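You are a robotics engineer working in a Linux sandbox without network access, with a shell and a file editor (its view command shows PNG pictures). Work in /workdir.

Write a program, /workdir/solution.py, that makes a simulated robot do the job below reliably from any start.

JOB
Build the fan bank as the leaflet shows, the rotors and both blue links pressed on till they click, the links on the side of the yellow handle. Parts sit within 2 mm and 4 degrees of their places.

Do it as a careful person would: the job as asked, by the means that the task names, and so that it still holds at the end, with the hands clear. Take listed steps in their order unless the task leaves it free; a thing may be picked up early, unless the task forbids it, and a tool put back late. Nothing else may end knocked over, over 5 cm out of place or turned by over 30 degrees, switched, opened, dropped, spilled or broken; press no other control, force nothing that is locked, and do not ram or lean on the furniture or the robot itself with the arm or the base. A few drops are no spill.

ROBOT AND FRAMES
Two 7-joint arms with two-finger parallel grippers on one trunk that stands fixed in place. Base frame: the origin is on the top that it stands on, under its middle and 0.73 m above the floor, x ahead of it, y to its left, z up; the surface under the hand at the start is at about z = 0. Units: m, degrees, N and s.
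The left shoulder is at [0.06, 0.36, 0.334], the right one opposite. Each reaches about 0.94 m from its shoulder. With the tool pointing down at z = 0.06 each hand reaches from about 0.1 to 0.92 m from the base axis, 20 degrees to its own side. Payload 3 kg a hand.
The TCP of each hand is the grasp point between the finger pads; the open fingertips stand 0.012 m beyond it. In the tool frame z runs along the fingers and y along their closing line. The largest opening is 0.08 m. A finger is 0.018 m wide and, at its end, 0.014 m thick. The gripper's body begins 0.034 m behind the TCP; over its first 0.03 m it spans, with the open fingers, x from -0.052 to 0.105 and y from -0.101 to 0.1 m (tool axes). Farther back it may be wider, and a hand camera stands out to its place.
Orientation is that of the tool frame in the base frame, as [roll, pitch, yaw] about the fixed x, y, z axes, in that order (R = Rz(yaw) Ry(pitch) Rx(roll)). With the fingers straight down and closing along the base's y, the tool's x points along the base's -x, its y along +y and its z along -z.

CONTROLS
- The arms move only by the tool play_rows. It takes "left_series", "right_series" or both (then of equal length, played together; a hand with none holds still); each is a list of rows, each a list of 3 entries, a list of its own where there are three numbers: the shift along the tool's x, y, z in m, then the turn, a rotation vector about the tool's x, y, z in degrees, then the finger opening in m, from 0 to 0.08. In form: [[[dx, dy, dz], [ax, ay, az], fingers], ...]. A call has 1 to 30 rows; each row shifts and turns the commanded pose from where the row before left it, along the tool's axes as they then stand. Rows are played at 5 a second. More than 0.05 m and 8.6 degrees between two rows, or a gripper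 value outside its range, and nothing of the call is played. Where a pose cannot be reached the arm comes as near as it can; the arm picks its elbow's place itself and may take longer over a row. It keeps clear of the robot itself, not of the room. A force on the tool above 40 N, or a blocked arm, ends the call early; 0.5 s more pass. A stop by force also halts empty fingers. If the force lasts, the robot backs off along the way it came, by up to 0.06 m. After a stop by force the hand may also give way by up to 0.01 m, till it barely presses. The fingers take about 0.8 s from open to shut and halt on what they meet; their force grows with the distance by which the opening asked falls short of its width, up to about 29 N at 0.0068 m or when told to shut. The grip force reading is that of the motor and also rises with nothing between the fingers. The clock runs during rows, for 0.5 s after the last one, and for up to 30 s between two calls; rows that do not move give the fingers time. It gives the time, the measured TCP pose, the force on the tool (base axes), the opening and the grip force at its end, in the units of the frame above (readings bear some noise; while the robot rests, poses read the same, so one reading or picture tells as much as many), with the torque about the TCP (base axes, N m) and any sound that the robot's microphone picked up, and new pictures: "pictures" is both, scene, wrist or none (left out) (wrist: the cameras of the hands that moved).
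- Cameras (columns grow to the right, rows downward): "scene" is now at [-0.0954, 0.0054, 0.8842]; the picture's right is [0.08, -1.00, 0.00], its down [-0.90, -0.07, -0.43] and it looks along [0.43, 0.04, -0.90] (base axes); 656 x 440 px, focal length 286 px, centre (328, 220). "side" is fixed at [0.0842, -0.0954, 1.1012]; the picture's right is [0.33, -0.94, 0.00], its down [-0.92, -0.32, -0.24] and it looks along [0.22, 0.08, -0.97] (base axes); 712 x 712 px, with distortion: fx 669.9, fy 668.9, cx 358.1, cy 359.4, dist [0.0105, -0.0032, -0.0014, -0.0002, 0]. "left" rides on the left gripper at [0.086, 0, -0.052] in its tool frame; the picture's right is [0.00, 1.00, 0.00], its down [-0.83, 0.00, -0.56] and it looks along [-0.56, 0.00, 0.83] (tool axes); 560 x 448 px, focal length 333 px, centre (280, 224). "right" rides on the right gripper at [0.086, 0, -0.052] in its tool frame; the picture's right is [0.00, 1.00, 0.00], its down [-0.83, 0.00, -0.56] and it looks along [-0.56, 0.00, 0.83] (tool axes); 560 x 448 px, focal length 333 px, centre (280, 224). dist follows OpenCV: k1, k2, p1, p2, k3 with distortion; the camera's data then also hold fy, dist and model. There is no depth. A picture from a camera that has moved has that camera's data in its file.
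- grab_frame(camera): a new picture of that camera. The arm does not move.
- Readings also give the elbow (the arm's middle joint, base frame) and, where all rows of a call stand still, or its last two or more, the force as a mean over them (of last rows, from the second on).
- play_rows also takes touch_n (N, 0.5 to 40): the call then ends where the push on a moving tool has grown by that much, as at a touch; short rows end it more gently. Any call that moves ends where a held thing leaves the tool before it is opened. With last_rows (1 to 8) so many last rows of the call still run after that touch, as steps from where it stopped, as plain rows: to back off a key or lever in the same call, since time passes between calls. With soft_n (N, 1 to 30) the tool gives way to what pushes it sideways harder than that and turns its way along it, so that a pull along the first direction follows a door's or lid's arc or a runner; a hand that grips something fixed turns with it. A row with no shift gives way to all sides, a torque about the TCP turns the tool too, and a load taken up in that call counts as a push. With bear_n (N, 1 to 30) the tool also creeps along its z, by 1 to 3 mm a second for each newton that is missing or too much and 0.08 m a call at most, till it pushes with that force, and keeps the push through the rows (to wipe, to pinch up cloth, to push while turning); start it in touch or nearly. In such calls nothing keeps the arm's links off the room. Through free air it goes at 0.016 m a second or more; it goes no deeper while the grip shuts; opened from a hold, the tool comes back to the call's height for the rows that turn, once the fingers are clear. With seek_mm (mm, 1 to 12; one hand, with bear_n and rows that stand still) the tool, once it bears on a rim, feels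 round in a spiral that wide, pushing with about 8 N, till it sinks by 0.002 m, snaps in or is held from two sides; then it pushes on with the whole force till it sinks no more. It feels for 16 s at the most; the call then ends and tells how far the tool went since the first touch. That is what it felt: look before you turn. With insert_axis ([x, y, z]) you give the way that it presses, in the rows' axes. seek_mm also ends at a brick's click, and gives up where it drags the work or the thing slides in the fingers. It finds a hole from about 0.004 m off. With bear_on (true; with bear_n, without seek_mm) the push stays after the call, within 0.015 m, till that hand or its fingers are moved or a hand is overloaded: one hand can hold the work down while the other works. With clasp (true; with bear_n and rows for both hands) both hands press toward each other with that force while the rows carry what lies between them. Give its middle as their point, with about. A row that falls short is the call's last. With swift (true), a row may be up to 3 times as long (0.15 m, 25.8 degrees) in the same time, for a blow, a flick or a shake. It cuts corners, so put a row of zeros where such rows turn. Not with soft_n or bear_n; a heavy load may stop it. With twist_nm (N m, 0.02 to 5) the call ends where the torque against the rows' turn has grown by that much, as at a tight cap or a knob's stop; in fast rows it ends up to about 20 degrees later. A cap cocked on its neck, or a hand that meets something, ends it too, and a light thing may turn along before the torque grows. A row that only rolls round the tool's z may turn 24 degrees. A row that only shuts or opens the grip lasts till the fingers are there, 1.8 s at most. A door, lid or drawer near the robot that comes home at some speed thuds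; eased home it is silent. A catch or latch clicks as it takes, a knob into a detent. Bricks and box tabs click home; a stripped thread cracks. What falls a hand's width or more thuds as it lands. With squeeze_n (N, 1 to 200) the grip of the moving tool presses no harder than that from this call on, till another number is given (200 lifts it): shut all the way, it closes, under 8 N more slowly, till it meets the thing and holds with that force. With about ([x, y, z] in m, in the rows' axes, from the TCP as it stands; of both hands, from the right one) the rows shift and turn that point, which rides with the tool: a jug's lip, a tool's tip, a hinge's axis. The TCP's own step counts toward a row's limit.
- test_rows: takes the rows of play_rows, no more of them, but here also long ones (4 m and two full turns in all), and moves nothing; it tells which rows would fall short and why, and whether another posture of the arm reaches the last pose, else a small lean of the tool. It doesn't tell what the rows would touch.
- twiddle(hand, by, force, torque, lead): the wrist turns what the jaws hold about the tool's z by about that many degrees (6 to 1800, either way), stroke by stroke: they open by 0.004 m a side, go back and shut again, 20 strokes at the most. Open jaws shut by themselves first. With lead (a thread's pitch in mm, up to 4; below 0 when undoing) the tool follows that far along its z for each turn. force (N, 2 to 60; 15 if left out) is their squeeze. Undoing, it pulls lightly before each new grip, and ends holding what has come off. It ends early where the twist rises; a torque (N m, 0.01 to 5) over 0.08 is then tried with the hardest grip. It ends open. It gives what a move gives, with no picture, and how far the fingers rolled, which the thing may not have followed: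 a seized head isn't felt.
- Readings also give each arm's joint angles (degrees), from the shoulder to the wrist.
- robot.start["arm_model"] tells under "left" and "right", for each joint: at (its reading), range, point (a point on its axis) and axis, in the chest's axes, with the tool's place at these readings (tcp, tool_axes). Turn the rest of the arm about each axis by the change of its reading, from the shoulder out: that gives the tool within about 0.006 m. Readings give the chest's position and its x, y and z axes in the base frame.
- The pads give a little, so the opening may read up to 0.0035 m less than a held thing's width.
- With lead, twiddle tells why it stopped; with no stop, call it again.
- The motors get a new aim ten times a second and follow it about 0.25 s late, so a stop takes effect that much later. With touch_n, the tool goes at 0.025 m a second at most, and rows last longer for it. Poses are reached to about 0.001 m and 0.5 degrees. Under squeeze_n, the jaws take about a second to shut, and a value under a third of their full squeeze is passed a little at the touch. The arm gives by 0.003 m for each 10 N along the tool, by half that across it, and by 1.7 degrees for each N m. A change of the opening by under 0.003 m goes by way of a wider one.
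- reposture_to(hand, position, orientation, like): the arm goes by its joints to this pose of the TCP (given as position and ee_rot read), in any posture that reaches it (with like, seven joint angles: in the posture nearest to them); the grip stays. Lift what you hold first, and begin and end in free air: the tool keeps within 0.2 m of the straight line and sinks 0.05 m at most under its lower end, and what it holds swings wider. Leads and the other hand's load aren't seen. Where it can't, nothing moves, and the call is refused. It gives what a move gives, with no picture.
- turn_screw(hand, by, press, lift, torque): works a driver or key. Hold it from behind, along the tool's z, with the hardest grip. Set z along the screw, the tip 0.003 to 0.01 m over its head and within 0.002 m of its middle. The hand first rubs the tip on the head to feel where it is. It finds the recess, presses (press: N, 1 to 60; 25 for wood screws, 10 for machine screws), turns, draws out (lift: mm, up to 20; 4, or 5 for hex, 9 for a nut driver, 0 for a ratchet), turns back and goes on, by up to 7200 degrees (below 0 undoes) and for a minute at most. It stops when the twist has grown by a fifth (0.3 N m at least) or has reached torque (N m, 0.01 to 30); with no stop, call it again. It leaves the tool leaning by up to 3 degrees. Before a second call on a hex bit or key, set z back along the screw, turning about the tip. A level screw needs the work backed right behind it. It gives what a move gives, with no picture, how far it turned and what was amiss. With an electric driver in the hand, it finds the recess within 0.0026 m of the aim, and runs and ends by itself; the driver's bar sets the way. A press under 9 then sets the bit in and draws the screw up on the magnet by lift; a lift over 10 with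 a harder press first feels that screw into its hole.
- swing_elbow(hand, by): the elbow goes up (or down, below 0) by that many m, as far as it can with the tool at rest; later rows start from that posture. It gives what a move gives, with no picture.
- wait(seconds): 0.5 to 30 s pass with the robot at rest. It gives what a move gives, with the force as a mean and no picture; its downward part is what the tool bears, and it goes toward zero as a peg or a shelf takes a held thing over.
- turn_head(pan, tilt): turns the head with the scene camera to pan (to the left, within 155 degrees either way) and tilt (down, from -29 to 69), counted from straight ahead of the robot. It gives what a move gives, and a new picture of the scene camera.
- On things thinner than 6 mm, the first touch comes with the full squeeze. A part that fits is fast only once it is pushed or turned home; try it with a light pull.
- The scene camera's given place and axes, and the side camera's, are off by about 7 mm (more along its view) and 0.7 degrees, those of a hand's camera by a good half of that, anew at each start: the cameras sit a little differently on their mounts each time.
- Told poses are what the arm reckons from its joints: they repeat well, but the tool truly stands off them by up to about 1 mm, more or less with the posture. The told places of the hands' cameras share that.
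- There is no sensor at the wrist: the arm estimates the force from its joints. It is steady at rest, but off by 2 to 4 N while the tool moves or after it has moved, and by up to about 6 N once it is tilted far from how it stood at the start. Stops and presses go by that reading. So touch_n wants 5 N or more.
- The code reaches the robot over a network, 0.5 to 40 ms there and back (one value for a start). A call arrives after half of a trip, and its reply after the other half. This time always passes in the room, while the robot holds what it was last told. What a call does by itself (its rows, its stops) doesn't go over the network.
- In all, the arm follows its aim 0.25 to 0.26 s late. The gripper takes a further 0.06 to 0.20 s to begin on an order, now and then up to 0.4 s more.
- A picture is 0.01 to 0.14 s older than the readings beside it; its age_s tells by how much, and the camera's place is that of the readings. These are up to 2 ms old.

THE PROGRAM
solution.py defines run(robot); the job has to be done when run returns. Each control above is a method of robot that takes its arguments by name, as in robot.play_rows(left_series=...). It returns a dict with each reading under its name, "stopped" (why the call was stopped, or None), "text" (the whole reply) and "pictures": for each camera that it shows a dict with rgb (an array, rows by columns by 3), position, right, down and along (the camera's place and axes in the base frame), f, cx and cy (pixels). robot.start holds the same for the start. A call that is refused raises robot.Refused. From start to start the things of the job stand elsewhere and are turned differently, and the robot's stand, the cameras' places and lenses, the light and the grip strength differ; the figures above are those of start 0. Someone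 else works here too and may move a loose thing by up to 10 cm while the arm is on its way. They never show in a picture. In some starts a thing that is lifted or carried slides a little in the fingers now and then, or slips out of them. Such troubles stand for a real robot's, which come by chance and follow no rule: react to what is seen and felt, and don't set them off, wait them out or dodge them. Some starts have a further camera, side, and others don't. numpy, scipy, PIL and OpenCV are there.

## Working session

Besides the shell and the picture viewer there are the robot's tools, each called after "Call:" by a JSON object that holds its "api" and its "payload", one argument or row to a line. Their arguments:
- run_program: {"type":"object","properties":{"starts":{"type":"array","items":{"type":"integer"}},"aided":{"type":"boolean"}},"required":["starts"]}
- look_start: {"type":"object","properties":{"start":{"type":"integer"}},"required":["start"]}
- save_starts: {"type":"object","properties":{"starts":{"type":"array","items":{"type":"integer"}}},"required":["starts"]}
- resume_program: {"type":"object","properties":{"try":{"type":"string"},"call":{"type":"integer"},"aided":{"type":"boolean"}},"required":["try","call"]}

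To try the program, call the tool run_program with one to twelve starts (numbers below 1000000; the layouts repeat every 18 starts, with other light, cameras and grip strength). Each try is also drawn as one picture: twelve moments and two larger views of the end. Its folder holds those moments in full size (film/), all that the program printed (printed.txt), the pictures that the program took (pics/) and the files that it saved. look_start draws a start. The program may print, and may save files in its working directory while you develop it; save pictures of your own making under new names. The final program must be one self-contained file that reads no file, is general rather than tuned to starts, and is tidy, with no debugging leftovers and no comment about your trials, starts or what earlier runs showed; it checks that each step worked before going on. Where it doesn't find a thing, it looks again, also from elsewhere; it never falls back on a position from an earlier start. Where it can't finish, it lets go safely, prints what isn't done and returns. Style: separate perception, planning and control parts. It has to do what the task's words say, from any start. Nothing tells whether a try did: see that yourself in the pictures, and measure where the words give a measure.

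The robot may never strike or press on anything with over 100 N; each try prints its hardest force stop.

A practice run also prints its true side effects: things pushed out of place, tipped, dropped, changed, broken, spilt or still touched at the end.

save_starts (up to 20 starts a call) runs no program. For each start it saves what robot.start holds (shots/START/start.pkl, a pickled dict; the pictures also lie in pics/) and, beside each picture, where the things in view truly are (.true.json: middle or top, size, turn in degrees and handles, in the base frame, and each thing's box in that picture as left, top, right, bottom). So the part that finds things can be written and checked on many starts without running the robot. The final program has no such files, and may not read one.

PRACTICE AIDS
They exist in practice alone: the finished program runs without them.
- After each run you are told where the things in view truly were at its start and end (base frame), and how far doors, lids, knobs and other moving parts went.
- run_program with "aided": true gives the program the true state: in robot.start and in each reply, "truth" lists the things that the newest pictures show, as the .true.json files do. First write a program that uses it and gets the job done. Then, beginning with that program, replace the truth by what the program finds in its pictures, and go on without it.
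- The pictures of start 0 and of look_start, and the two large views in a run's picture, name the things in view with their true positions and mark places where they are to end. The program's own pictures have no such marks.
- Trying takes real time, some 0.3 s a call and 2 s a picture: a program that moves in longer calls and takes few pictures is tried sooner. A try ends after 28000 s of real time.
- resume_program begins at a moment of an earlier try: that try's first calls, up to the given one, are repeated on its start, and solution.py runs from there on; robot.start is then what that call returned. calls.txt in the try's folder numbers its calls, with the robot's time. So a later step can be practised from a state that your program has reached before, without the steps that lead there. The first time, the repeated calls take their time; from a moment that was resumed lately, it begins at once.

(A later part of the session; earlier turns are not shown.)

```bash
cd /workdir && cat dev/p7_control.py && cat dev/dbg.py && cat build.sh
```

```text
# ======================================================================================
# Control: the arms
# ======================================================================================

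TOUCH = 7.0                      # N; the lightest push that the arm's own estimate tells from free motion
GIVE = 0.3 * MM                  # by how much the arm gives for each newton
FIRM = 200.0                     # N; asks for all the squeeze that the fingers have


class Trouble(Exception):
    """A step did not work; the bench has to be looked at afresh, at the given place or else under the hand."""

    def __init__(self, what, place=None):
        super().__init__(what)
        self.place = place


class Rig:
    """The robot's controls, with its latest readings."""

    def __init__(self, robot):
        self.robot, self.readings = robot, dict(robot.start)
        self.clicks = 0              # how many snap fits have been heard to take, less those heard to open again

    def call(self, control, **arguments):
        try:
            reply = getattr(self.robot, control)(**arguments)
        except self.robot.Refused as refusal:
            return {"stopped": f"refused: {refusal}", "text": ""}
        self.readings.update(reply)
        heard = " ".join(line for line in reply["text"].splitlines() if line.startswith("heard"))
        self.clicks += ("snap" in heard or "click" in heard) - ("pop" in heard)
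        return reply

    def picture(self, camera):
        return self.call("grab_frame", camera=camera)["pictures"][camera]


class Arm:
    """One arm: its moves, its fingers and its camera."""

    def __init__(self, rig, side):
        self.rig, self.side = rig, side
        chest = Pose(rig.readings["chest position"], np.array(rig.readings["chest axes"]).T)
        self.chain = Chain(rig.readings["arm_model"][side], chest)
        self.planner = None
        self.opening = min(self.width, 0.08)
        self.mount = None            # the camera's pose in the tool's frame
        self.load = None             # the part in the fingers, with its pose in the tool's frame
        self.relief = None           # what the load is to be carried just over, if it is not carried high

    def reading(self, name):
        return self.rig.readings[f"{self.side}_{name}"]

    @property
    def pose(self):
        R = Rotation.from_euler("xyz", self.reading("ee_rot"), degrees=True).as_matrix()
        return Pose(self.reading("position"), R)

    @property
    def height(self):
        return self.reading("position")[2]

    @property
    def joints(self):
        return np.radians(self.reading("joint angles"))

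    @property
    def width(self):
        return self.reading("width")

    @property
    def hand(self):
        if self.load is None:
            return Hand(self.opening)
        return Hand(self.width, self.load.pose(self.load.kind.points()), self.relief)

    def look(self):
        picture = self.rig.picture(self.side)
        self.mount = self.mount or self.pose.inv() @ told_camera(picture)
        return View(picture, self.pose @ self.mount, finger_blockers(self.pose, self.width))

    def play(self, rows, **options):
        """Play the rows; tells whether they ran to their end."""
        reply = self.rig.call("play_rows", **{f"{self.side}_series": rows}, **options)
        self.check_load()
        return not reply["stopped"] and "out of reach" not in reply["text"]

    def check_load(self):
        if self.load and self.width < 4 * MM:
            name, self.load = self.load.kind.name, None
            raise Trouble(f"the {name} slipped out of the fingers")

    def rest(self, rows=1, **options):
        return self.play([[[0, 0, 0], [0, 0, 0], self.opening]] * rows, **options)

    def set_fingers(self, opening):
        if opening != self.opening:
            self.opening = opening
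            self.rest(2, squeeze_n=FIRM)

    def grasp(self, part, grip):
        """Shut the fingers on a part, which centres it; tells whether what they meet is as wide as it should be."""
        self.opening = 0.0
        if not self.rest(2, squeeze_n=part.kind.squeeze):
            self.glide(self.pose.raised(1.0 * MM))
            self.rest(2)
        if grip.least < self.width < grip.width + 1.5 * MM:
            hold = self.pose.inv() @ part.pose
            self.load = Part(part.kind, hold.shifted(-hold(grip.tool.p)[1] * Y))
        return self.load is not None

    def tighten(self):
        if self.load.kind.squeeze < FIRM:
            self.rest(2, squeeze_n=FIRM)

    def let_go(self, opening):
        self.load = None
        self.set_fingers(opening)

    def glide(self, target, stride=0.015, **options):
        """Move the tool along a straight line; tells whether it got there."""
        R, step = self.pose.R, self.pose.step_to(target)
        distance, angle = self.pose.gap_to(target)
        count = int(np.clip(np.ceil(max(distance / stride, angle / 5)), 1, 30))
        twist, rows = R.T @ step[3:] / count, []
        for _ in range(count):
            rows.append([(R.T @ step[:3] / count).tolist(), np.degrees(twist).tolist(), self.opening])
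            R = R @ Rotation.from_rotvec(twist).as_matrix()
        return self.play(rows, **options)

    def settle(self, target):
        """Bring the tool to a nearby pose in free air, correcting till the readings agree."""
        for _ in range(3):
            distance, angle = self.pose.gap_to(target)
            if (distance < 0.4 * MM and angle < 0.25) or not self.glide(target):
                break
        if self.pose.gap_to(target)[0] > 2 * MM:
            self.planner.shunned.append(self.joints)
            raise Trouble(f"the {self.side} hand was held up")

    def sink(self, height, force=TOUCH, stride=2.5 * MM):
        """Feel straight down to that height; tells how far over it the tool has come to rest.

        The force estimate also jumps in free air, so a touch counts only where a second push gets no farther.
        """
        for _ in range(4):
            before = self.height
            if self.glide(self.pose.raised(height - before), stride, touch_n=force) or before - self.height < MM:
                break
        return self.height - height

    def rise(self):
        """Lift the hand straight up to its hover height."""
        high = self.hand.hover(self.pose)
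        if high.p[2] - self.height > 3 * MM:
            self.glide(high, stride=0.01)

    def travel(self, goal):
        """Go through free air to the posture goal; with a load in short stages, and low and straight if possible."""
        self.rise()
        way = self.load and self.planner.beeline(self.joints, goal, self.hand)
        way = way or self.planner.route(self.joints, goal, self.hand)
        if way is None:
            self.planner.shunned.append(goal)
            raise Trouble(f"the {self.side} arm has no free way")
        for end in way:
            start = self.joints
            places, _ = self.chain.tool_of(self.chain.frames(np.linspace(start, end, 12)))
            length = np.linalg.norm(np.diff(places, axis=0), axis=1).sum()
            count = int(max(np.degrees(np.abs(end - start).max()) / 50, length / STAGE if self.load else 0) + 0.99)
            for q in np.linspace(start, end, count + 1)[1:]:
                self.swing(q)
        self.rest()

    def swing(self, q):
        tool = self.chain.pose(q)
        reply = self.rig.call("reposture_to", hand=self.side, position=tool.p.tolist(), like=np.degrees(q).tolist(),
                              orientation=Rotation.from_matrix(tool.R).as_euler("xyz", degrees=True).tolist())
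        if reply["stopped"]:
            self.rest(3)
            self.planner.shunned.append(q)
            raise Trouble(f"the {self.side} arm did not get through: {reply['stopped']}")
        self.check_load()
import pickle,time
np.set_printoptions(precision=2,suppress=True,linewidth=200)
def ps(p): return 'None' if p is None else '%s %s'%((p.p*1000).round(1),Rotation.from_matrix(p.R).as_euler('xyz',degrees=True).round(1))
class D: n=0; job=None; share=0; calls=0
LOG=open('log.txt','w'); _print=print
def log(*a): _print('[%d %.0fs]'%(D.calls,D.job.rig.readings['clock'] if D.job else 0),*a,file=LOG,flush=True)
def print(*a): _print('[%d]'%D.calls,*a); _print(*a,file=LOG,flush=True)
def hook(owner,name,after=None,before=None):
    g=globals(); f=g[name] if owner is None else getattr(owner,name)
    def w(*a,**k):
        if before: before(*a,**k)
        r=f(*a,**k)
        if after: after(r,*a,**k)
        return r
    if owner is None: g[name]=w
    else: setattr(owner,name,w)
def _call(r,rig,control,**k):
    D.calls+=1
    t=[l for l in r['text'].splitlines() if l.startswith(('heard','stopped','refused')) or 'out of reach' in l]
    if r.get('stopped') and not t: t=[r['stopped']]
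    t=[l for l in t if 'as much as was asked' not in l]
    if t: log('   !',control,' | '.join(t)[:230])
    if 'truth' in r and r['truth']: D.truth=r['truth']
hook(Rig,'call',_call)
def pp(p): return None if p is None else (p.p,p.R)
def _look(v,arm):
    D.n+=1; b=D.job.bench
    pickle.dump(dict(rgb=v.rgb,position=v.camera.p,right=v.camera.R[:,0],down=v.camera.R[:,1],along=v.camera.R[:,2],f=v.focal[0],cx=v.centre[0]+.5,cy=v.centre[1]+.5,
        tool=pp(arm.pose),w=arm.width,mount=pp(arm.mount),side=arm.side,load=arm.load and (KINDS.index(arm.load.kind),pp(arm.load.pose)),q=arm.joints,
        board=pp(b.board),carrier=pp(b.carrier),leaf=pp(b.leaflet_on_board),loose=[(KINDS.index(p.kind),pp(p.pose)) for p in b.loose],fitted=[(KINDS.index(k),i) for k,i in b.fitted],
        truth=arm.rig.readings.get('truth')),open('v%03d.pkl'%D.n,'wb'))
hook(Arm,'look',_look)
hook(Job,'__init__',lambda r,j,robot: setattr(D,'job',j))
def _fit(r,*a,**k): D.share=r.share
hook(None,'fit_model',_fit); hook(None,'best_fit',_fit); hook(None,'refine',_fit)
def near_truth(kind,pose):
    T=[t for t in D.job.rig.readings.get('truth') or [] if kind.name.split()[-1] in t['name']]
    if not T or pose is None: return ''
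    t=min(T,key=lambda t:np.linalg.norm(pose.p-t['centre'])); return '  TRUE %s y%s t%s'%(np.array(t['centre'])*1000,t.get('yaw'),t.get('tilt'))
def dp(a,b): return 'None' if b is None else 'd%s %s'%((a.step_to(b)[:3]*1000).round(1),np.degrees(a.step_to(b)[3:]).round(1))
hook(None,'measure',lambda r,v,p,b,*a: log('  v%d measure'%D.n,p.kind.name,ps(r),dp(p.pose,r),'%.2f'%D.share,near_truth(p.kind,r)))
hook(None,'follow',lambda r,v,p,b: log('  v%d follow'%D.n,p.kind.name,ps(r),dp(p.pose,r),'%.2f'%D.share,near_truth(p.kind,r)))
hook(None,'confirm',lambda r,v,p,b: log('  v%d confirm'%D.n,p.kind.name,ps(r),dp(p.pose,r),'%.2f'%D.share,near_truth(p.kind,r)))
hook(None,'locate_link',lambda r,v,b,n: log('  v%d LOCATE'%D.n,ps(r),'%.2f'%D.share,near_truth(LINK,r)))
hook(Planner,'route',lambda r,p,a,b,h: h.relief and log('   ROUTE instead of beeline',r and len(r)))
hook(Job,'drag',lambda r,j,p,g,goal: log('    DRAGGED to',ps(p.pose),'aim',ps(goal.pose)))
hook(None,'measure_hold',lambda r,v,t,l: log('  v%d hold'%D.n,dp(l.pose,r),'%.2f'%Fit(v,LOOKS[l.kind].held,t@(r or l.pose)@LOOKS[l.kind].pivot,NEAR_SLACK).share))
hook(None,'measure_carrier',lambda r,v,b,g,d: log('  v%d carrier'%D.n,dp(g,r),'%.2f'%D.share))
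hook(None,'find_carrier',lambda r,v,b,g: log('  v%d FIND carrier'%D.n,dp(g,r),'%.2f'%D.share))
hook(None,'measure_stand',lambda r,v,g,d: log('  v%d stand'%D.n,dp(g,r),'%.2f'%D.share))
hook(None,'calibrate',lambda r,s,c: log('calib',len(s),'mount',ps(r[0]),'carrier',ps(r[1])))
hook(None,'take_stock',lambda r,v,b,k: log('v%d stock'%D.n,' '.join('%s(%d,%d,%d/t%d)'%(p.kind.name.split()[-1][0].upper(),*(p.pose.p*1000),p.pose.tilt) for p in b.loose)))
def _plan(m,arms,b,part,failed=()):
    if m.arm: t=part.pose@m.grip.tool; log('PLAN',part.kind.name,ps(part.pose),m.arm.side,'cost %.1f lean %d open %d'%(m.cost,np.degrees(np.arcsin(t.R[2,0])),m.grip.opening*1000),m.goals[0].place,np.degrees(m.posture).round().astype(int))
hook(None,'plan_move',_plan)
hook(Arm,'sink',lambda r,a,h,force=7,stride=0: log('    sink to %.1f F%d left %.1f'%(h*1000,force,r*1000),'F',np.array(a.reading('wrist_force'))))
hook(Arm,'grasp',lambda r,a,p,w: log('    grasp',r,'%.1f'%(a.width*1000),a.reading('grip_force')))
hook(Job,'press',lambda r,j,low,k: log('    pressed',k.name,'left %.1f'%((j.arm.height-low.p[2])*1000),dp(low,j.arm.pose)))
hook(None,'is_seated',lambda r,v,b,k,i,c: log('  SEATED' if r else '  NOT SEATED',k.name,i))

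T0=time.time()
hook(Job,'finish',lambda r,j: log('REAL %.0fs cpu %.0fs'%(time.time()-T0,time.process_time())))

_work=Job.work
def _w(j):
    try: return _work(j)
    except Exception:
        import traceback; log(traceback.format_exc()); raise
Job.work=_w
#!/bin/sh
# build.sh extra-files... : the modules, then the given dev files, into solution.py
cd /workdir/dev
{ for f in p1_base p2_parts p3_edges p4_find p5_arm p6_plan p7_control "$@"; do cat $f.py; printf '\n\n'; done; } | sed -e :a -e '/^\n*$/{$d;N;ba' -e '}' > ../solution.py
python -m py_compile ../solution.py
```

```bash
cd /workdir && cat dev/p6_plan.py
```

```text
# ======================================================================================
# Planning: postures and routes that keep clear of things
# ======================================================================================

HOVER_FLOOR = 0.074              # the lowest point of a hovering hand and its load
LOW_HOVER = 0.013                # a link is carried only so far over what is under it: it would bounce away if it fell
SAG = 0.008                      # by how much a hand may come lower on its way than it hovers
ARM_GAP = 0.018                  # the least distance from the room and from the robot itself
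STAGE = 0.06                     # a load is carried in stages this long, which are too short to pick up speed
PARKED = np.radians([0, -48, 0, 118, 0, 110, 0])

MAST = [Box((0, 0), (0, 0), (0, 60), 55), Box((-80, 80), (-25, 25), (70, 115)),
        Box((0, 0), (0, 0), (0, 760), 25, Pose((-0.014, 0, 0.104), turn(Y, -11.6))),
        Box((-170, -110), (0, 0), (880, 900), 90)]
ARM_FOOT = [Box((-120, 30), (-55, 55), (-334, -334), 42), Box((-70, 0), (0, 0), (-334, -240), 72)]


CAMERA_PLACE = np.array([86, 0, -52]) * MM
CAMERA_SIGHT = unit([-0.56, 0, 0.83])


def finger_points(opening):
    """Points on the outside of both fingers, in the tool's frame."""
    half = opening / MM / 2
    rings = [((0, 7, 14), FINGER_REACH), ((0, 14), 7.5), ((0, 15), 3), ((0, 15), -1.5), ((0, 16), -6), ((10, 22), -20)]
    return np.array([(x, side * (half + y), z) for side in (-1, 1) for ys, z in rings for y in ys
                     for x in (-FINGER_HALF, 0, FINGER_HALF)]) * MM


# Balls that cover the gripper's body, the box on its back and the camera: x, y, z and radius in mm.
HAND_BALLS = np.array([(0, y, z, 20) for y in range(-84, 85, 21) for z in (-53, -87)]
                      + [(x, y, z, 1) for x, z in ((-52, -45), (-52, -85), (96, -49), (112, -75))
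                         for y in (-17, 0, 17)]
                      + [(92, 0, -70, 20), (55, 0, -85, 14), (-55, 0, -128, 18), (0, 0, -130, 54)]) * MM


class Relief:
    """The height of all that is on the table, with gentle slopes up to each thing."""

    def __init__(self, bench):
        self.frame = flattened(bench.board, 0).inv()
        boxes = bench.fixtures() + [box for part in bench.loose + bench.fitted_parts() for box in part.boxes()]
        points = self.frame([box.corners() for box in boxes])
        self.first, self.last, self.tops = points.min(1)[:, :2], points.max(1)[:, :2], points.max(1)[:, 2]

    def __call__(self, points):
        places = self.frame(points)[..., None, :2]
        aside = np.linalg.norm(places - np.clip(places, self.first, self.last), axis=-1)
        return (self.tops - 0.4 * np.maximum(aside - 0.01, 0)).max(-1)


class Hand:
    """The balls that cover a hand with its fingers so far apart, and the points of the load that it holds.

    It hovers over everything on the bench or, given a relief, just over that.
    """

    def __init__(self, opening, load=np.zeros((0, 3)), relief=None):
        self.relief, fingers = relief, finger_points(opening)
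        self.points = np.vstack([HAND_BALLS[:, :3], fingers, load])
        self.radii = np.r_[HAND_BALLS[:, 3], np.zeros(len(fingers) + len(load))]
        self.body, self.fingers = slice(len(HAND_BALLS)), slice(len(HAND_BALLS), len(HAND_BALLS) + len(fingers))

    def placed(self, p, R):
        """The hand's points for each of these positions and rotations of the tool."""
        return self.points @ R.transpose(0, 2, 1) + p[:, None]

    def lift(self, points):
        """How far over its hover height the hand is with its points at these places."""
        floor = self.relief(points) + LOW_HOVER if self.relief else HOVER_FLOOR
        return (points[..., 2] - self.radii - floor).min(-1)

    def hover(self, tool):
        """The tool raised till all of the hand and its load is at hover height or higher."""
        return tool.raised(max(-self.lift(tool(self.points)), 0.0))


def hinge(value, enough):
    """0 where the value is enough, rising to 1 where it is 0."""
    return np.maximum(1 - value / enough, 0) ** 2


class Planner:
    """Plans for one arm while the other one is parked."""

    def __init__(self, chain, other):
        self.chain = chain
        self.shunned = []
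        self.random = np.random.default_rng(0)
        self.foot = Obstacles([box.at(Pose(chain.point[1])) for box in ARM_FOOT])
        self.robot = MAST + [box.at(Pose(other.point[1])) for box in ARM_FOOT]
        self.other, self.room = other, None

    def set_room(self, things, q=PARKED):
        """Take note of the large things in the room and of the other arm's posture."""
        frames = self.other.frames(q[None])
        balls = [Box((0, 0), (0, 0), (0, 0), radius / MM + 12, Pose(p))
                 for p, radius in zip(self.other.balls_of(frames)[0], self.other.radii)]
        hand = Box((-40, 100), (-90, 90), (-95, 0), 15, self.other.pose(q))
        self.room = Obstacles(things + self.robot + balls + [hand])

    def arm_gaps(self, frames, hand):
        """How far the arm keeps from the room and itself, and its hand from the arm."""
        chain = self.chain
        balls, link = chain.balls_of(frames), chain.link_of
        body = hand.placed(*chain.tool_of(frames))[:, ::2]

        def between(a, a_radii, b, b_radii):
            return (np.linalg.norm(a[:, :, None] - b[:, None], axis=-1) - a_radii[:, None] - b_radii).min((1, 2))

        wrist, trunk, arm, fore = link >= 5, link <= 2, link <= 4, (link >= 3) & (link <= 5)
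        return np.min([(self.room.distance(balls) - chain.radii).min(1),
                       (balls[:, fore, 2] - chain.radii[fore]).min(1) - HOVER_FLOOR + SAG + ARM_GAP,
                       (self.foot.distance(balls[:, link >= 4]) - chain.radii[link >= 4]).min(1),
                       between(balls[:, wrist], chain.radii[wrist], balls[:, trunk], chain.radii[trunk]),
                       between(balls[:, link == 4], chain.radii[link == 4], balls[:, link == 0],
                               chain.radii[link == 0]),
                       between(body, hand.radii[::2], balls[:, arm], chain.radii[arm])], 0)

    def room_gaps(self, points, hand):
        return np.minimum(self.room.distance(points), self.foot.distance(points)) - hand.radii

    def travel_gaps(self, q, hand):
        """The least distance from anything in the postures q, counted so that ARM_GAP is just enough."""
        frames = self.chain.frames(q)
        points = hand.placed(*self.chain.tool_of(frames))
        return np.min([self.arm_gaps(frames, hand), self.room_gaps(points, hand).min(1),
                       4 * (hand.lift(points) + SAG) + ARM_GAP, self.chain.margins(q).min(1) * 0.02], 0)

    def strain(self, q):
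        """How awkward the postures are: near the ends of joints, twisted, or like one that has failed."""
        cost = 3 * hinge(self.chain.margins(q), np.array([20, 20, 20, 9, 20, 14, 30])).sum(1)
        cost += 0.25 * q[:, 2] ** 2 + 0.12 * q[:, 4] ** 2 + 0.05 * q[:, 0] ** 2 + 0.04 * q[:, 6] ** 2
        for failed in self.shunned:
            cost += 8 * hinge(np.linalg.norm(q - failed, axis=1), 0.7)
        return cost

    def stroke(self, low, hand, things, near):
        """The cost and the hover posture of the best straight way down to the tool pose low."""
        heights = np.linspace(0, hand.hover(low).p[2] - low.p[2], 7)
        points = low(hand.points) + np.r_[0, 3 * MM, heights[1::2], heights[-1]][:, None, None] * Z
        room = np.delete(self.room_gaps(points, hand), hand.fingers, -1).min()
        body = (things.distance(points[:, hand.body]) - hand.radii[hand.body]).min()
        fingers = things.distance(points[:, hand.fingers]).min(1)
        if room < 6 * MM or body < 2 * MM or fingers[1:].min() < 0.3 * MM or fingers[0] < -1.5 * MM:
            return np.inf, None
        cost = 2 * hinge(room, 0.03) + hinge(body, 0.012) + 3 * hinge(fingers[1:].min(), 3.5 * MM)
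        cost += 2 * (fingers[0] < 0.3 * MM)
        q = self.chain.postures(low, step=4.0)
        if len(q) == 0:
            return np.inf, None
        q = first = q[np.argsort(self.strain(q))[:48:2]]
        strain, margin, gap = np.zeros(len(q)), np.full(len(q), np.inf), np.full(len(q), np.inf)
        for step, height in enumerate(heights):
            q, frames, miss = self.chain.track(q, low.raised(height))
            strain = np.maximum(strain, self.strain(q))
            margin = np.minimum(margin, np.where(miss < MM, self.chain.margins(q).min(1), -1))
            if step % 3 == 0:
                gap = np.minimum(gap, self.arm_gaps(frames, hand))
        cost = cost + strain + 3 * hinge(gap - ARM_GAP, 0.04) + 0.8 * ((q - first) ** 2).sum(1)
        cost += 0.1 * np.linalg.norm(q - near, axis=1)
        cost[(margin < 1.5) | (gap < ARM_GAP)] = np.inf
        return cost.min(), q[cost.argmin()]

    def perch(self, tool, hand, near):
        """The cost and the best posture for a tool pose in free air."""
        q = self.chain.postures(tool, step=4.0)
        if len(q) == 0:
            return np.inf, None
        q = q[np.argsort(self.strain(q))[:48:2]]
        gap = self.travel_gaps(q, hand)
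        cost = self.strain(q) + 3 * hinge(gap - ARM_GAP, 0.04) + 0.1 * np.linalg.norm(q - near, axis=1)
        cost[gap < ARM_GAP] = np.inf
        return cost.min(), q[cost.argmin()]

    def outlook(self, point, distance, hand, near, yaws=ALL_ROUND, leans=(34, 17)):
        """The cost and the best posture for a look at the point from that distance; the first lean is preferred."""
        best = np.inf, None
        for yaw, lean in itertools.product(yaws, leans):
            R = tool_turn(yaw, lean)
            tool = Pose(point - R @ (CAMERA_PLACE + distance * CAMERA_SIGHT), R)
            cost, q = self.perch(hand.hover(tool), hand, near)
            best = min(best, (cost + abs(lean - leans[0]) / 50, q), key=lambda option: option[0])
        return best

    def hovering(self, q, hand, shift):
        """The posture that comes from q when the hand is shifted by so much and brought to its hover height."""
        start = self.chain.pose(q)
        end = hand.hover(start.shifted(shift - HOVER_FLOOR * Z))
        for point in np.linspace(start.p, end.p, 6):
            q = self.chain.track(q[None], Pose(point, start.R))[0][0]
        return q

    def least_gap(self, start, goal, hand):
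        return min(ARM_GAP, self.travel_gaps(np.array([start, goal]), hand).min() - 2 * MM)

    def beeline(self, start, goal, hand):
        """Postures from start to goal that keep the hand low and over the straight line between them, or None."""
        chain, need = self.chain, self.least_gap(start, goal, hand)

        def places(frames):
            p, R = chain.tool_of(frames)
            return np.c_[p[:, :2], hand.lift(hand.placed(p, R))]

        first, last = places(chain.frames(np.array([start, goal])))
        count = int(max(np.linalg.norm(last - first) / STAGE, np.degrees(np.abs(goal - start).max()) / 20)) + 1
        share = np.linspace(0, 1, count + 1)[:, None]
        for scatter in np.linspace(0, 0.8, 60):
            q = start + share * (goal - start) + np.sin(np.pi * share) * scatter * self.random.normal(size=7)
            aim = first + share * (last - first) + np.outer((share > 0) & (share < 1), 0.02 * scatter * Z)
            for _ in range(5):
                frames = chain.frames(q)
                miss = aim - places(frames)
                step = apply(np.linalg.pinv(chain.jacobian(frames)[:, :3]), miss)
                q[1:-1] = np.clip(q + step, *(chain.range + np.radians([3, -3])).T)[1:-1]
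            fine = np.linspace(q[:-1], q[1:], 8).reshape(-1, 7)
            shunned = any(np.linalg.norm(q[1:-1] - failed, axis=1).min(initial=1) < 0.2 for failed in self.shunned)
            smooth = np.abs(miss).max() < 0.01 and np.degrees(np.abs(np.diff(q, axis=0))).max() < 40
            if smooth and not shunned and self.travel_gaps(fine, hand).min() >= need:
                return list(q[1:])
        return None

    def route(self, start, goal, hand):
        """Postures that lead from start to goal by straight moves of the joints, or None."""
        need = self.least_gap(start, goal, hand)

        def worst(a, b):
            q = np.linspace(a, b, 3 + int(np.abs(b - a).max() / np.radians(2.5)))
            gaps = self.travel_gaps(q, hand)
            return q[gaps.argmin()] if gaps.min() < need else None

        def repair(a, b, depth, scatter):
            tight = worst(a, b)
            if tight is None or depth == 0:
                return [b] if tight is None else None
            q = tight + self.random.normal(size=(120, 7)) * np.geomspace(0.04, scatter, 120)[:, None]
            gaps = self.travel_gaps(q, hand)
            via = q[np.argmin(np.linalg.norm(q - tight, axis=1) - 30 * np.minimum(gaps, ARM_GAP + 0.015))]
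            before = repair(a, via, depth - 1, scatter)
            after = before and repair(via, b, depth - 1, scatter)
            return after and before + after

        for scatter in (0.3, 0.5, 0.8):
            way = repair(start, goal, 4, scatter)
            if way:
                return way
        before = repair(start, PARKED, 4, 0.5)
        after = before and repair(PARKED, goal, 4, 0.5)
        return after and before + after


# ======================================================================================
# Planning: how to take a part and where to bring it
# ======================================================================================

LEANS = (0, 10, -10, 20, -20, 28, -28)
PINCH_LEANS = (0, 12, -12, 18, -18, 28, -28, 42)
SKIM = 1.2                       # mm between the fingertips and what a flat part lies on
STAND_TILT = 13.0                # a link that is let go on a stand with this tilt settles upright
SEAM_END = 70.0                  # mm from the carrier's middle line
SPOTS = [(x, y) for y in (-290, -340, 290, 340) for x in (20, -50, 90)]


class Grip:
    """A way to hold a part: the tool's pose in the part's frame, the width there and the opening to come with.

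    least is the narrowest reading that still means a hold.
    """

    def __init__(self, tool, width, opening, bias, least=None):
        self.tool, self.width, self.opening, self.bias = tool, width, opening, bias
        self.least = least or width - 3.5 * MM


class Goal:
    """A pose to bring a part to, given in a frame that can be measured anew.

    place is "seat", "stand", "spot" or, for a part that is only dragged, "aside". The last entry metres of the way
    down are guided. via is the shift in that frame to a place by which the part should come.
    """

    def __init__(self, place, frame, local, entry, index=None, via=np.zeros(3)):
        self.place, self.frame, self.local, self.entry = place, frame, local, entry
        self.index, self.via, self.bias = index, via, 0.0

    @property
    def pose(self):
        return self.frame @ self.local


class Move:
    """A planned move of a part: by which arm, with what grip, from what hover posture and to which goals."""

    def __init__(self, cost=np.inf, arm=None, grip=None, posture=None, goals=()):
        self.cost, self.arm, self.grip, self.posture, self.goals = cost, arm, grip, posture, goals

    def __bool__(self):
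        return self.arm is not None


def lean_bias(lean):
    return (lean / 25) ** 2


def upright_grips(kind):
    """Grips from above. A link may also be taken higher up or with less room, to get by its neighbours.

    The filter's plate is best kept away from under the camera, from which it would hide the carrier.
    """
    x, y, floor = kind.grip
    lifts, narrowings = ((0, 3, 5.5), (0, 5)) if kind is LINK else ((0,), (0,))
    return [Grip(grip_at(x, y, floor + lift, yaw, lean), kind.width, kind.opening - narrowing * MM,
                 lean_bias(lean) + 0.15 * lift + 0.1 * narrowing + 1.5 * (kind is FILTER and yaw != 0))
            for yaw, lean, lift, narrowing in itertools.product(kind.grip_yaws, LEANS, lifts, narrowings)]


def slanted_grips():
    """Grips on the ends of a lying link, slanted toward its pins so far that the hand can stand it up."""
    lying = Pose(R=turn(X, 90))
    return [Grip(lying.inv() @ grip_at(0, -back, SKIM - 4.5, yaw, lean), LINK.width, LINK.opening - narrowing * MM,
                 bias + 0.1 * narrowing)
            for back, yaw, lean, bias in ((11.6, 270, 45, 0.0), (11.0, 90, -32, 0.5)) for narrowing in (0, 5)]


def pinches(bench, part):
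    """Grips from above on a link in any attitude, each as deep as the things around let the fingertips go.

    The fingers close along the link's own axes or, to fit into a gap, askew.
    """
    things, pose = bench.small_things(part, part.pose.p).around(part.pose.p, 0.05), part.pose
    points, body = pose(LINK.points()), pose(LINK.boxes[0].lattice(2.5))
    top = body[:, 2].max()
    floors = np.arange(max(points[:, 2].min() + SKIM * MM, top - 14 * MM), top + 20 * MM, MM)
    lines = [heading(axis) for axis in pose.R.T if abs(axis[2]) < 0.7]
    lines += [yaw for yaw in bench.board.yaw + np.arange(0, 180, 30)
              if np.abs(wrap(yaw - np.array(lines), 180)).min() > 4]
    grips = []
    for line, side, lean, room in itertools.product(lines, (90, 270), PINCH_LEANS, (11, 6)):
        frame = level(body.mean(0) * [1, 1, 0], line)
        span = frame.inv()(points)[:, 0]
        width, square = np.ptp(span), np.abs(frame.R[:, 0] @ pose.R).max()
        fingers, options = finger_points(width + room * MM), []
        for aside in range(-10, 11, 2):
            tool = frame @ grip_at((span.min() + span.max()) / 2 / MM, aside, 0, side, lean)
            gaps = things.distance(tool(fingers) + floors[:, None, None] * Z).min(1)
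            clear = np.minimum.accumulate(gaps[::-1])[::-1] > 1.0 * MM
            tool = tool.raised(floors[clear.argmax()])
            x, _, z = tool.inv()(body).T / MM
            held = np.mean((np.abs(x) < FINGER_HALF) & (z < FINGER_REACH - 0.5))
            if clear.any() and held > 0.12:
                bias = 4 * hinge(held, 0.9) + 12 * (1 - square) + lean_bias(lean) + 0.1 * (11 - room) + abs(aside) / 30
                options.append(Grip(pose.inv() @ tool, width, width + room * MM, bias, 7 * MM))
        grips += sorted(options, key=lambda grip: grip.bias)[:2]
    return grips


def troubles_with(part, failed):
    return sum(np.linalg.norm((pose.p - part.pose.p)[:2]) < 0.02 for pose in failed)


def urgency(bench, part, tool, failed):
    """Sorts the parts of one kind: first what lies on the carrier or a stand, last what has given trouble."""
    point = part.pose.p
    places = [box.at(bench.carrier) for box in CARRIER] + [STAND.at(bench.board @ stand) for stand in STANDS]
    begun = Obstacles(places).distance(point * [1, 1, 0] + BOARD_TOP * MM * Z) < 0.005
    return 0.3 * troubles_with(part, failed) - begun + np.linalg.norm(point - tool.p)


def seat_goals(bench, part):
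    """The next open seat, or the one that the part is on already, with each turn that fits.

    A link comes along the seam between two housings, so that it would not land in a fan if it fell.
    """
    kind = part.kind
    index = min(bench.open_seats(kind), key=lambda k: part.pose.gap_to(bench.seat(kind, k))[0] > 0.03)
    via = (kind is LINK) * (np.sign(bench.carrier.inv()(part.pose.p)[0]) * SEAM_END + HOLE) * MM * X
    return [Goal("seat", bench.carrier, kind.seats[index] @ level((0, 0, 0), yaw), kind.entry, index, via)
            for yaw in kind.turns]


def stand_goals(bench, part):
    tilted = Pose(4.5 * MM * np.sin(np.radians(STAND_TILT)) * Z, turn(X, STAND_TILT))
    stands = [bench.board @ stand for stand in STANDS]
    return [Goal("stand", stand, level((0, 0, 0), yaw) @ tilted, LINK.entry) for stand in stands for yaw in (0, 180)
            if all(other is part or other.pose.gap_to(stand)[0] > 0.025 for other in bench.loose)]


def spot_goals(bench, part, attitude):
    """Free spots on the board on which the part could lie in this attitude, turned in any way."""
    height = -(part.kind.points() @ attitude[2]).min()
    goals = [Goal("spot", bench.board, Pose((x * MM, y * MM, height), turn(Z, yaw) @ attitude), 0.0)
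             for (x, y), yaw in itertools.product(SPOTS, range(0, 360, 45))]
    return [goal for goal in goals if bench.is_free(part, goal.pose)]


def choose_goal(planner, bench, part, grip, goals, near, bound=np.inf, known=None):
    """The cost, the goal and its hover posture that are best for a part in this grip, if under the bound."""
    hand = Hand(grip.opening, grip.tool.inv()(part.kind.points()))
    best, known = (bound, None, None), {} if known is None else known
    for goal in goals:
        if goal.bias < best[0]:
            low = goal.pose @ grip.tool
            key = (grip.opening, *(low.p.round(4) + 0.0), *(low.R.round(2).flatten() + 0.0))
            if key not in known:
                known[key] = planner.stroke(low, hand, bench.small_things(part, goal.pose.p), near)
            cost, q = known[key]
            if goal.bias + cost < best[0]:
                best = goal.bias + cost, goal, q
    return best


def way_in(planner, goal, q, hand, start):
    """The hover postures by which a load comes from the point start to a goal that is reached from posture q."""
    last, via = planner.hovering(q, hand, 0), planner.hovering(q, hand, goal.frame.R @ goal.via)
    useful = 0 < np.linalg.norm(goal.via) < np.linalg.norm(goal.pose.p - start)
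    return [via, last] if useful and planner.travel_gaps(via[None], hand)[0] > ARM_GAP else [last]


def choose_move(arms, bench, part, grips, goals, failed=()):
    """The best move of a part. arms maps each arm to its bias; failed lists tool poses that did not work."""
    things, best = bench.small_things(part, part.pose.p), Move()
    known = {arm: {} for arm in arms}
    for grip, arm in sorted(itertools.product(grips, arms), key=lambda pair: pair[0].bias + arms[pair[1]]):
        low = part.pose @ grip.tool
        cost = grip.bias + arms[arm] + 1.5 * sum(np.all(np.less(low.gap_to(tool), (3 * MM, 8))) for tool in failed)
        if cost + 0.4 < best.cost:
            taking, q = arm.planner.stroke(low, Hand(grip.opening), things, arm.joints)
            if cost + taking + 0.2 < best.cost:
                putting, goal, _ = choose_goal(arm.planner, bench, part, grip, goals, q,
                                               best.cost - cost - taking, known[arm])
                if goal:
                    best = Move(cost + taking + putting, arm, grip, q, goals)
    return best


def standing_move(arms, bench, part, failed):
    """Stand a lying link up in a stand or, where that is awkward, first lay it on a better spot."""
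    if part.pose.R[2, 1] < 0:
        part.pose = part.pose @ level((0, 0, 0), 180)
    stands = stand_goals(bench, part)
    direct = choose_move(arms, bench, part, slanted_grips(), stands, failed)
    if direct.cost < 4.0:
        return direct
    others, spots = copy.copy(bench), spot_goals(bench, part, turn(X, 90))[:32]
    others.loose = [other for other in bench.loose if other is not part]
    for goal in spots:
        goal.bias = 1.0 + choose_move(arms, others, Part(LINK, goal.pose), slanted_grips()[:1], stands).cost
    spots = sorted(spots, key=lambda goal: goal.bias)[:4]
    detour = choose_move(arms, bench, part, pinches(bench, part), spots, failed)
    return min(direct, detour, key=lambda move: move.cost)


def clearing_move(arms, bench, part, failed):
    """Bring a link out onto a free spot.

    One that would stay there on its head, an end or a corner is best set upright or let go tipped toward its side.
    """
    R = part.pose.R
    spots = spot_goals(bench, part, R)[:16]
    if abs(R[2, 1]) < 0.5 and part.pose.tilt > 30:
        for goal in spots:
            goal.bias = 6.0
        rising = R[:, 2] if part.pose.tilt < 60 else R[:, 1] * np.copysign(1, R[2, 1])
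        turned = turn(unit(np.cross(rising, Z)), min(angle_between(rising, Z), 48)) @ R
        spots = spot_goals(bench, part, turned)[:16] + spots
    return choose_move(arms, bench, part, pinches(bench, part), spots, failed)


def dragging_move(arms, bench, part, failed):
    """Draw a link that the fingers cannot get around to where there is more room, with the shut fingers on top."""
    body, room = part.pose(LINK.boxes[0].lattice(2.5)), next(iter(arms)).planner.room
    top = body[body[:, 2] > body[:, 2].max() - 2 * MM].mean(0) / MM
    things = bench.small_things(part, part.pose.p).boxes
    walls = Obstacles([box for box in things if box.corners()[:, 2].max() > top[2] * MM - 4 * MM])

    def room_after(shift):
        gaps = walls.distance(body + np.linspace(0, shift, 9)[:, None]).min(1)
        return 20 * np.minimum(gaps, 0).sum() + min(gaps[-1], 0.02) + min(room.distance(part.pose.p + shift), 0.15) / 2

    shift = max(np.vstack([circle(length, 0, n=16) for length in (10, 15, 25, 40)]), key=room_after)
    grips = [Grip(part.pose.inv() @ grip_at(*top, yaw, lean), 0.0, 0.0, lean_bias(lean))
             for yaw in range(0, 360, 15) for lean in PINCH_LEANS]
    return choose_move(arms, bench, part, grips, [Goal("aside", part.pose.shifted(shift), Pose(), 0.0)], failed)


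def plan_move(arms, bench, part, failed=()):
    """The part's next move: to its seat or, for a link that does not stand upright, a step toward that."""
    move = Move()
    if part.kind is not LINK or part.pose.tilt < 30:
        move = choose_move(arms, bench, part, upright_grips(part.kind), seat_goals(bench, part), failed)
    elif abs(part.pose.R[2, 1]) > 0.95:
        move = standing_move(arms, bench, part, failed)
    if part.kind is LINK and not bench.has_started(part):
        troubles = troubles_with(part, failed)
        if not move or troubles > 1:
            move = clearing_move(arms, bench, part, failed) or move
        if move.cost > 9 or troubles % 4 == 3:
            move = dragging_move(arms, bench, part, failed) or move
    return move
```

```bash
cd /workdir && ls runs | tail -20; ls runs/024_start609 | grep -v '^v[0-9]' ; grep -n "heard\|pressed\|SEATED" runs/024_start609/log.txt | head -80; sed -n '705,720p' runs/024_start609/calls.txt
```

```text
021_start506
021_start507
021_start508
021_start509
021_start510
021_start511
022_start600
022_start601
023_start602
023_start603
023_start604
023_start605
023_start606
023_start607
024_start608
024_start609
024_start610
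024_start611
024_start612
024_start613
calls.txt
film
film.png
log.txt
pics
printed.txt
solution.py
19:[89 111s]     pressed dust filter left -0.4 d[ 0.1  0.1 -0.4] [-0.  -0.  -0.2]
22:[92 114s]   SEATED dust filter 0
36:[124 146s]     pressed housing left -0.1 d[-0.  -0.4 -0.1] [-0.3  0.  -0.3]
39:[127 148s]   SEATED housing 0
53:[162 191s]     pressed housing left -0.3 d[ 0.2  0.  -0.3] [-0.  -0.   0.2]
56:[165 193s]   SEATED housing 1
70:[201 234s]     pressed housing left -1.2 d[ 0.   0.8 -1.2] [-0.2 -0.3 -0. ]
73:[204 236s]   SEATED housing 2
86:[238 279s]    ! play_rows heard: snap
88:[239 280s]     pressed rotor left 0.4 d[-0.1 -0.   0.4] [ 0.2 -0.2  0. ]
91:[242 283s]   SEATED rotor 0
104:[275 319s]    ! play_rows heard: snap
106:[276 320s]     pressed rotor left 0.1 d[ 1.1 -0.6  0.1] [-0.2  0.1 -0.1]
109:[279 323s]   SEATED rotor 1
122:[316 363s]    ! play_rows heard: snap
124:[317 364s]     pressed rotor left 0.2 d[-0.1  0.1  0.2] [-0.1  0.2  0.1]
127:[320 366s]   SEATED rotor 2
252:[715 932s]     pressed link left -0.0 d[ 0.6 -0.4 -0. ] [ 0.2  0.1 -0.3]
255:[718 934s]   SEATED link 0
308:[884 1123s]    ! play_rows heard: snap
310:[885 1124s]     pressed link left 0.1 d[-0.   0.1  0.1] [0.1 0.  0.3]
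313:[888 1126s]   SEATED link 1
318:[892 1130s]   SEATED housing 0
321:[892 1130s]   SEATED housing 1
324:[892 1130s]   SEATED housing 2
327:[892 1130s]   SEATED rotor 0
330:[892 1130s]   SEATED rotor 1
333:[892 1130s]   SEATED rotor 2
336:[892 1130s]   SEATED link 0
339:[892 1130s]   SEATED link 1
350:[914 1157s]     pressed rotor left 0.4 d[ 1.2 -0.6  0.4] [-0.1 -0.1 -0. ]
353:[917 1160s]   SEATED rotor 1
363:[935 1178s]     pressed rotor left 0.3 d[-0.3 -0.5  0.3] [ 0.  -0.1  0.1]
366:[938 1181s]   SEATED rotor 0
376:[953 1196s]     pressed rotor left 0.1 d[ 0.6 -0.3  0.1] [ 0.  -0.2 -0. ]
379:[956 1199s]   SEATED rotor 2
388:[977 1224s]    ! play_rows heard: pop
391:[978 1226s]     pressed link left -0.3 d[ 1.  -0.8 -0.3] [-0.2  0.1 -0.2]
394:[981 1228s]   SEATED link 1
402:[1000 1248s]    ! play_rows heard: snap
404:[1001 1249s]     pressed link left -0.9 d[ 1.2  0.  -0.9] [ 0.1 -0.1  0. ]
407:[1004 1251s]   SEATED link 0
411:[1007 1254s]   SEATED housing 0
414:[1007 1254s]   SEATED housing 1
417:[1007 1254s]   SEATED housing 2
420:[1007 1254s]   SEATED rotor 1
423:[1007 1254s]   SEATED rotor 0
426:[1007 1254s]   SEATED rotor 2
429:[1007 1254s]   SEATED link 1
432:[1007 1254s]   SEATED link 0
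705 920.6 s play_rows
706 921.5 s play_rows
707 922.4 s play_rows
708 922.4 s grab_frame
709 923.3 s play_rows
710 924.0 s play_rows
711 924.7 s play_rows
712 927.1 s play_rows
713 928.3 s play_rows
714 929.8 s play_rows
715 931.7 s play_rows
716 933.0 s play_rows
717 934.1 s play_rows
718 934.1 s grab_frame
719 936.9 s reposture_to
720 938.7 s reposture_to
```

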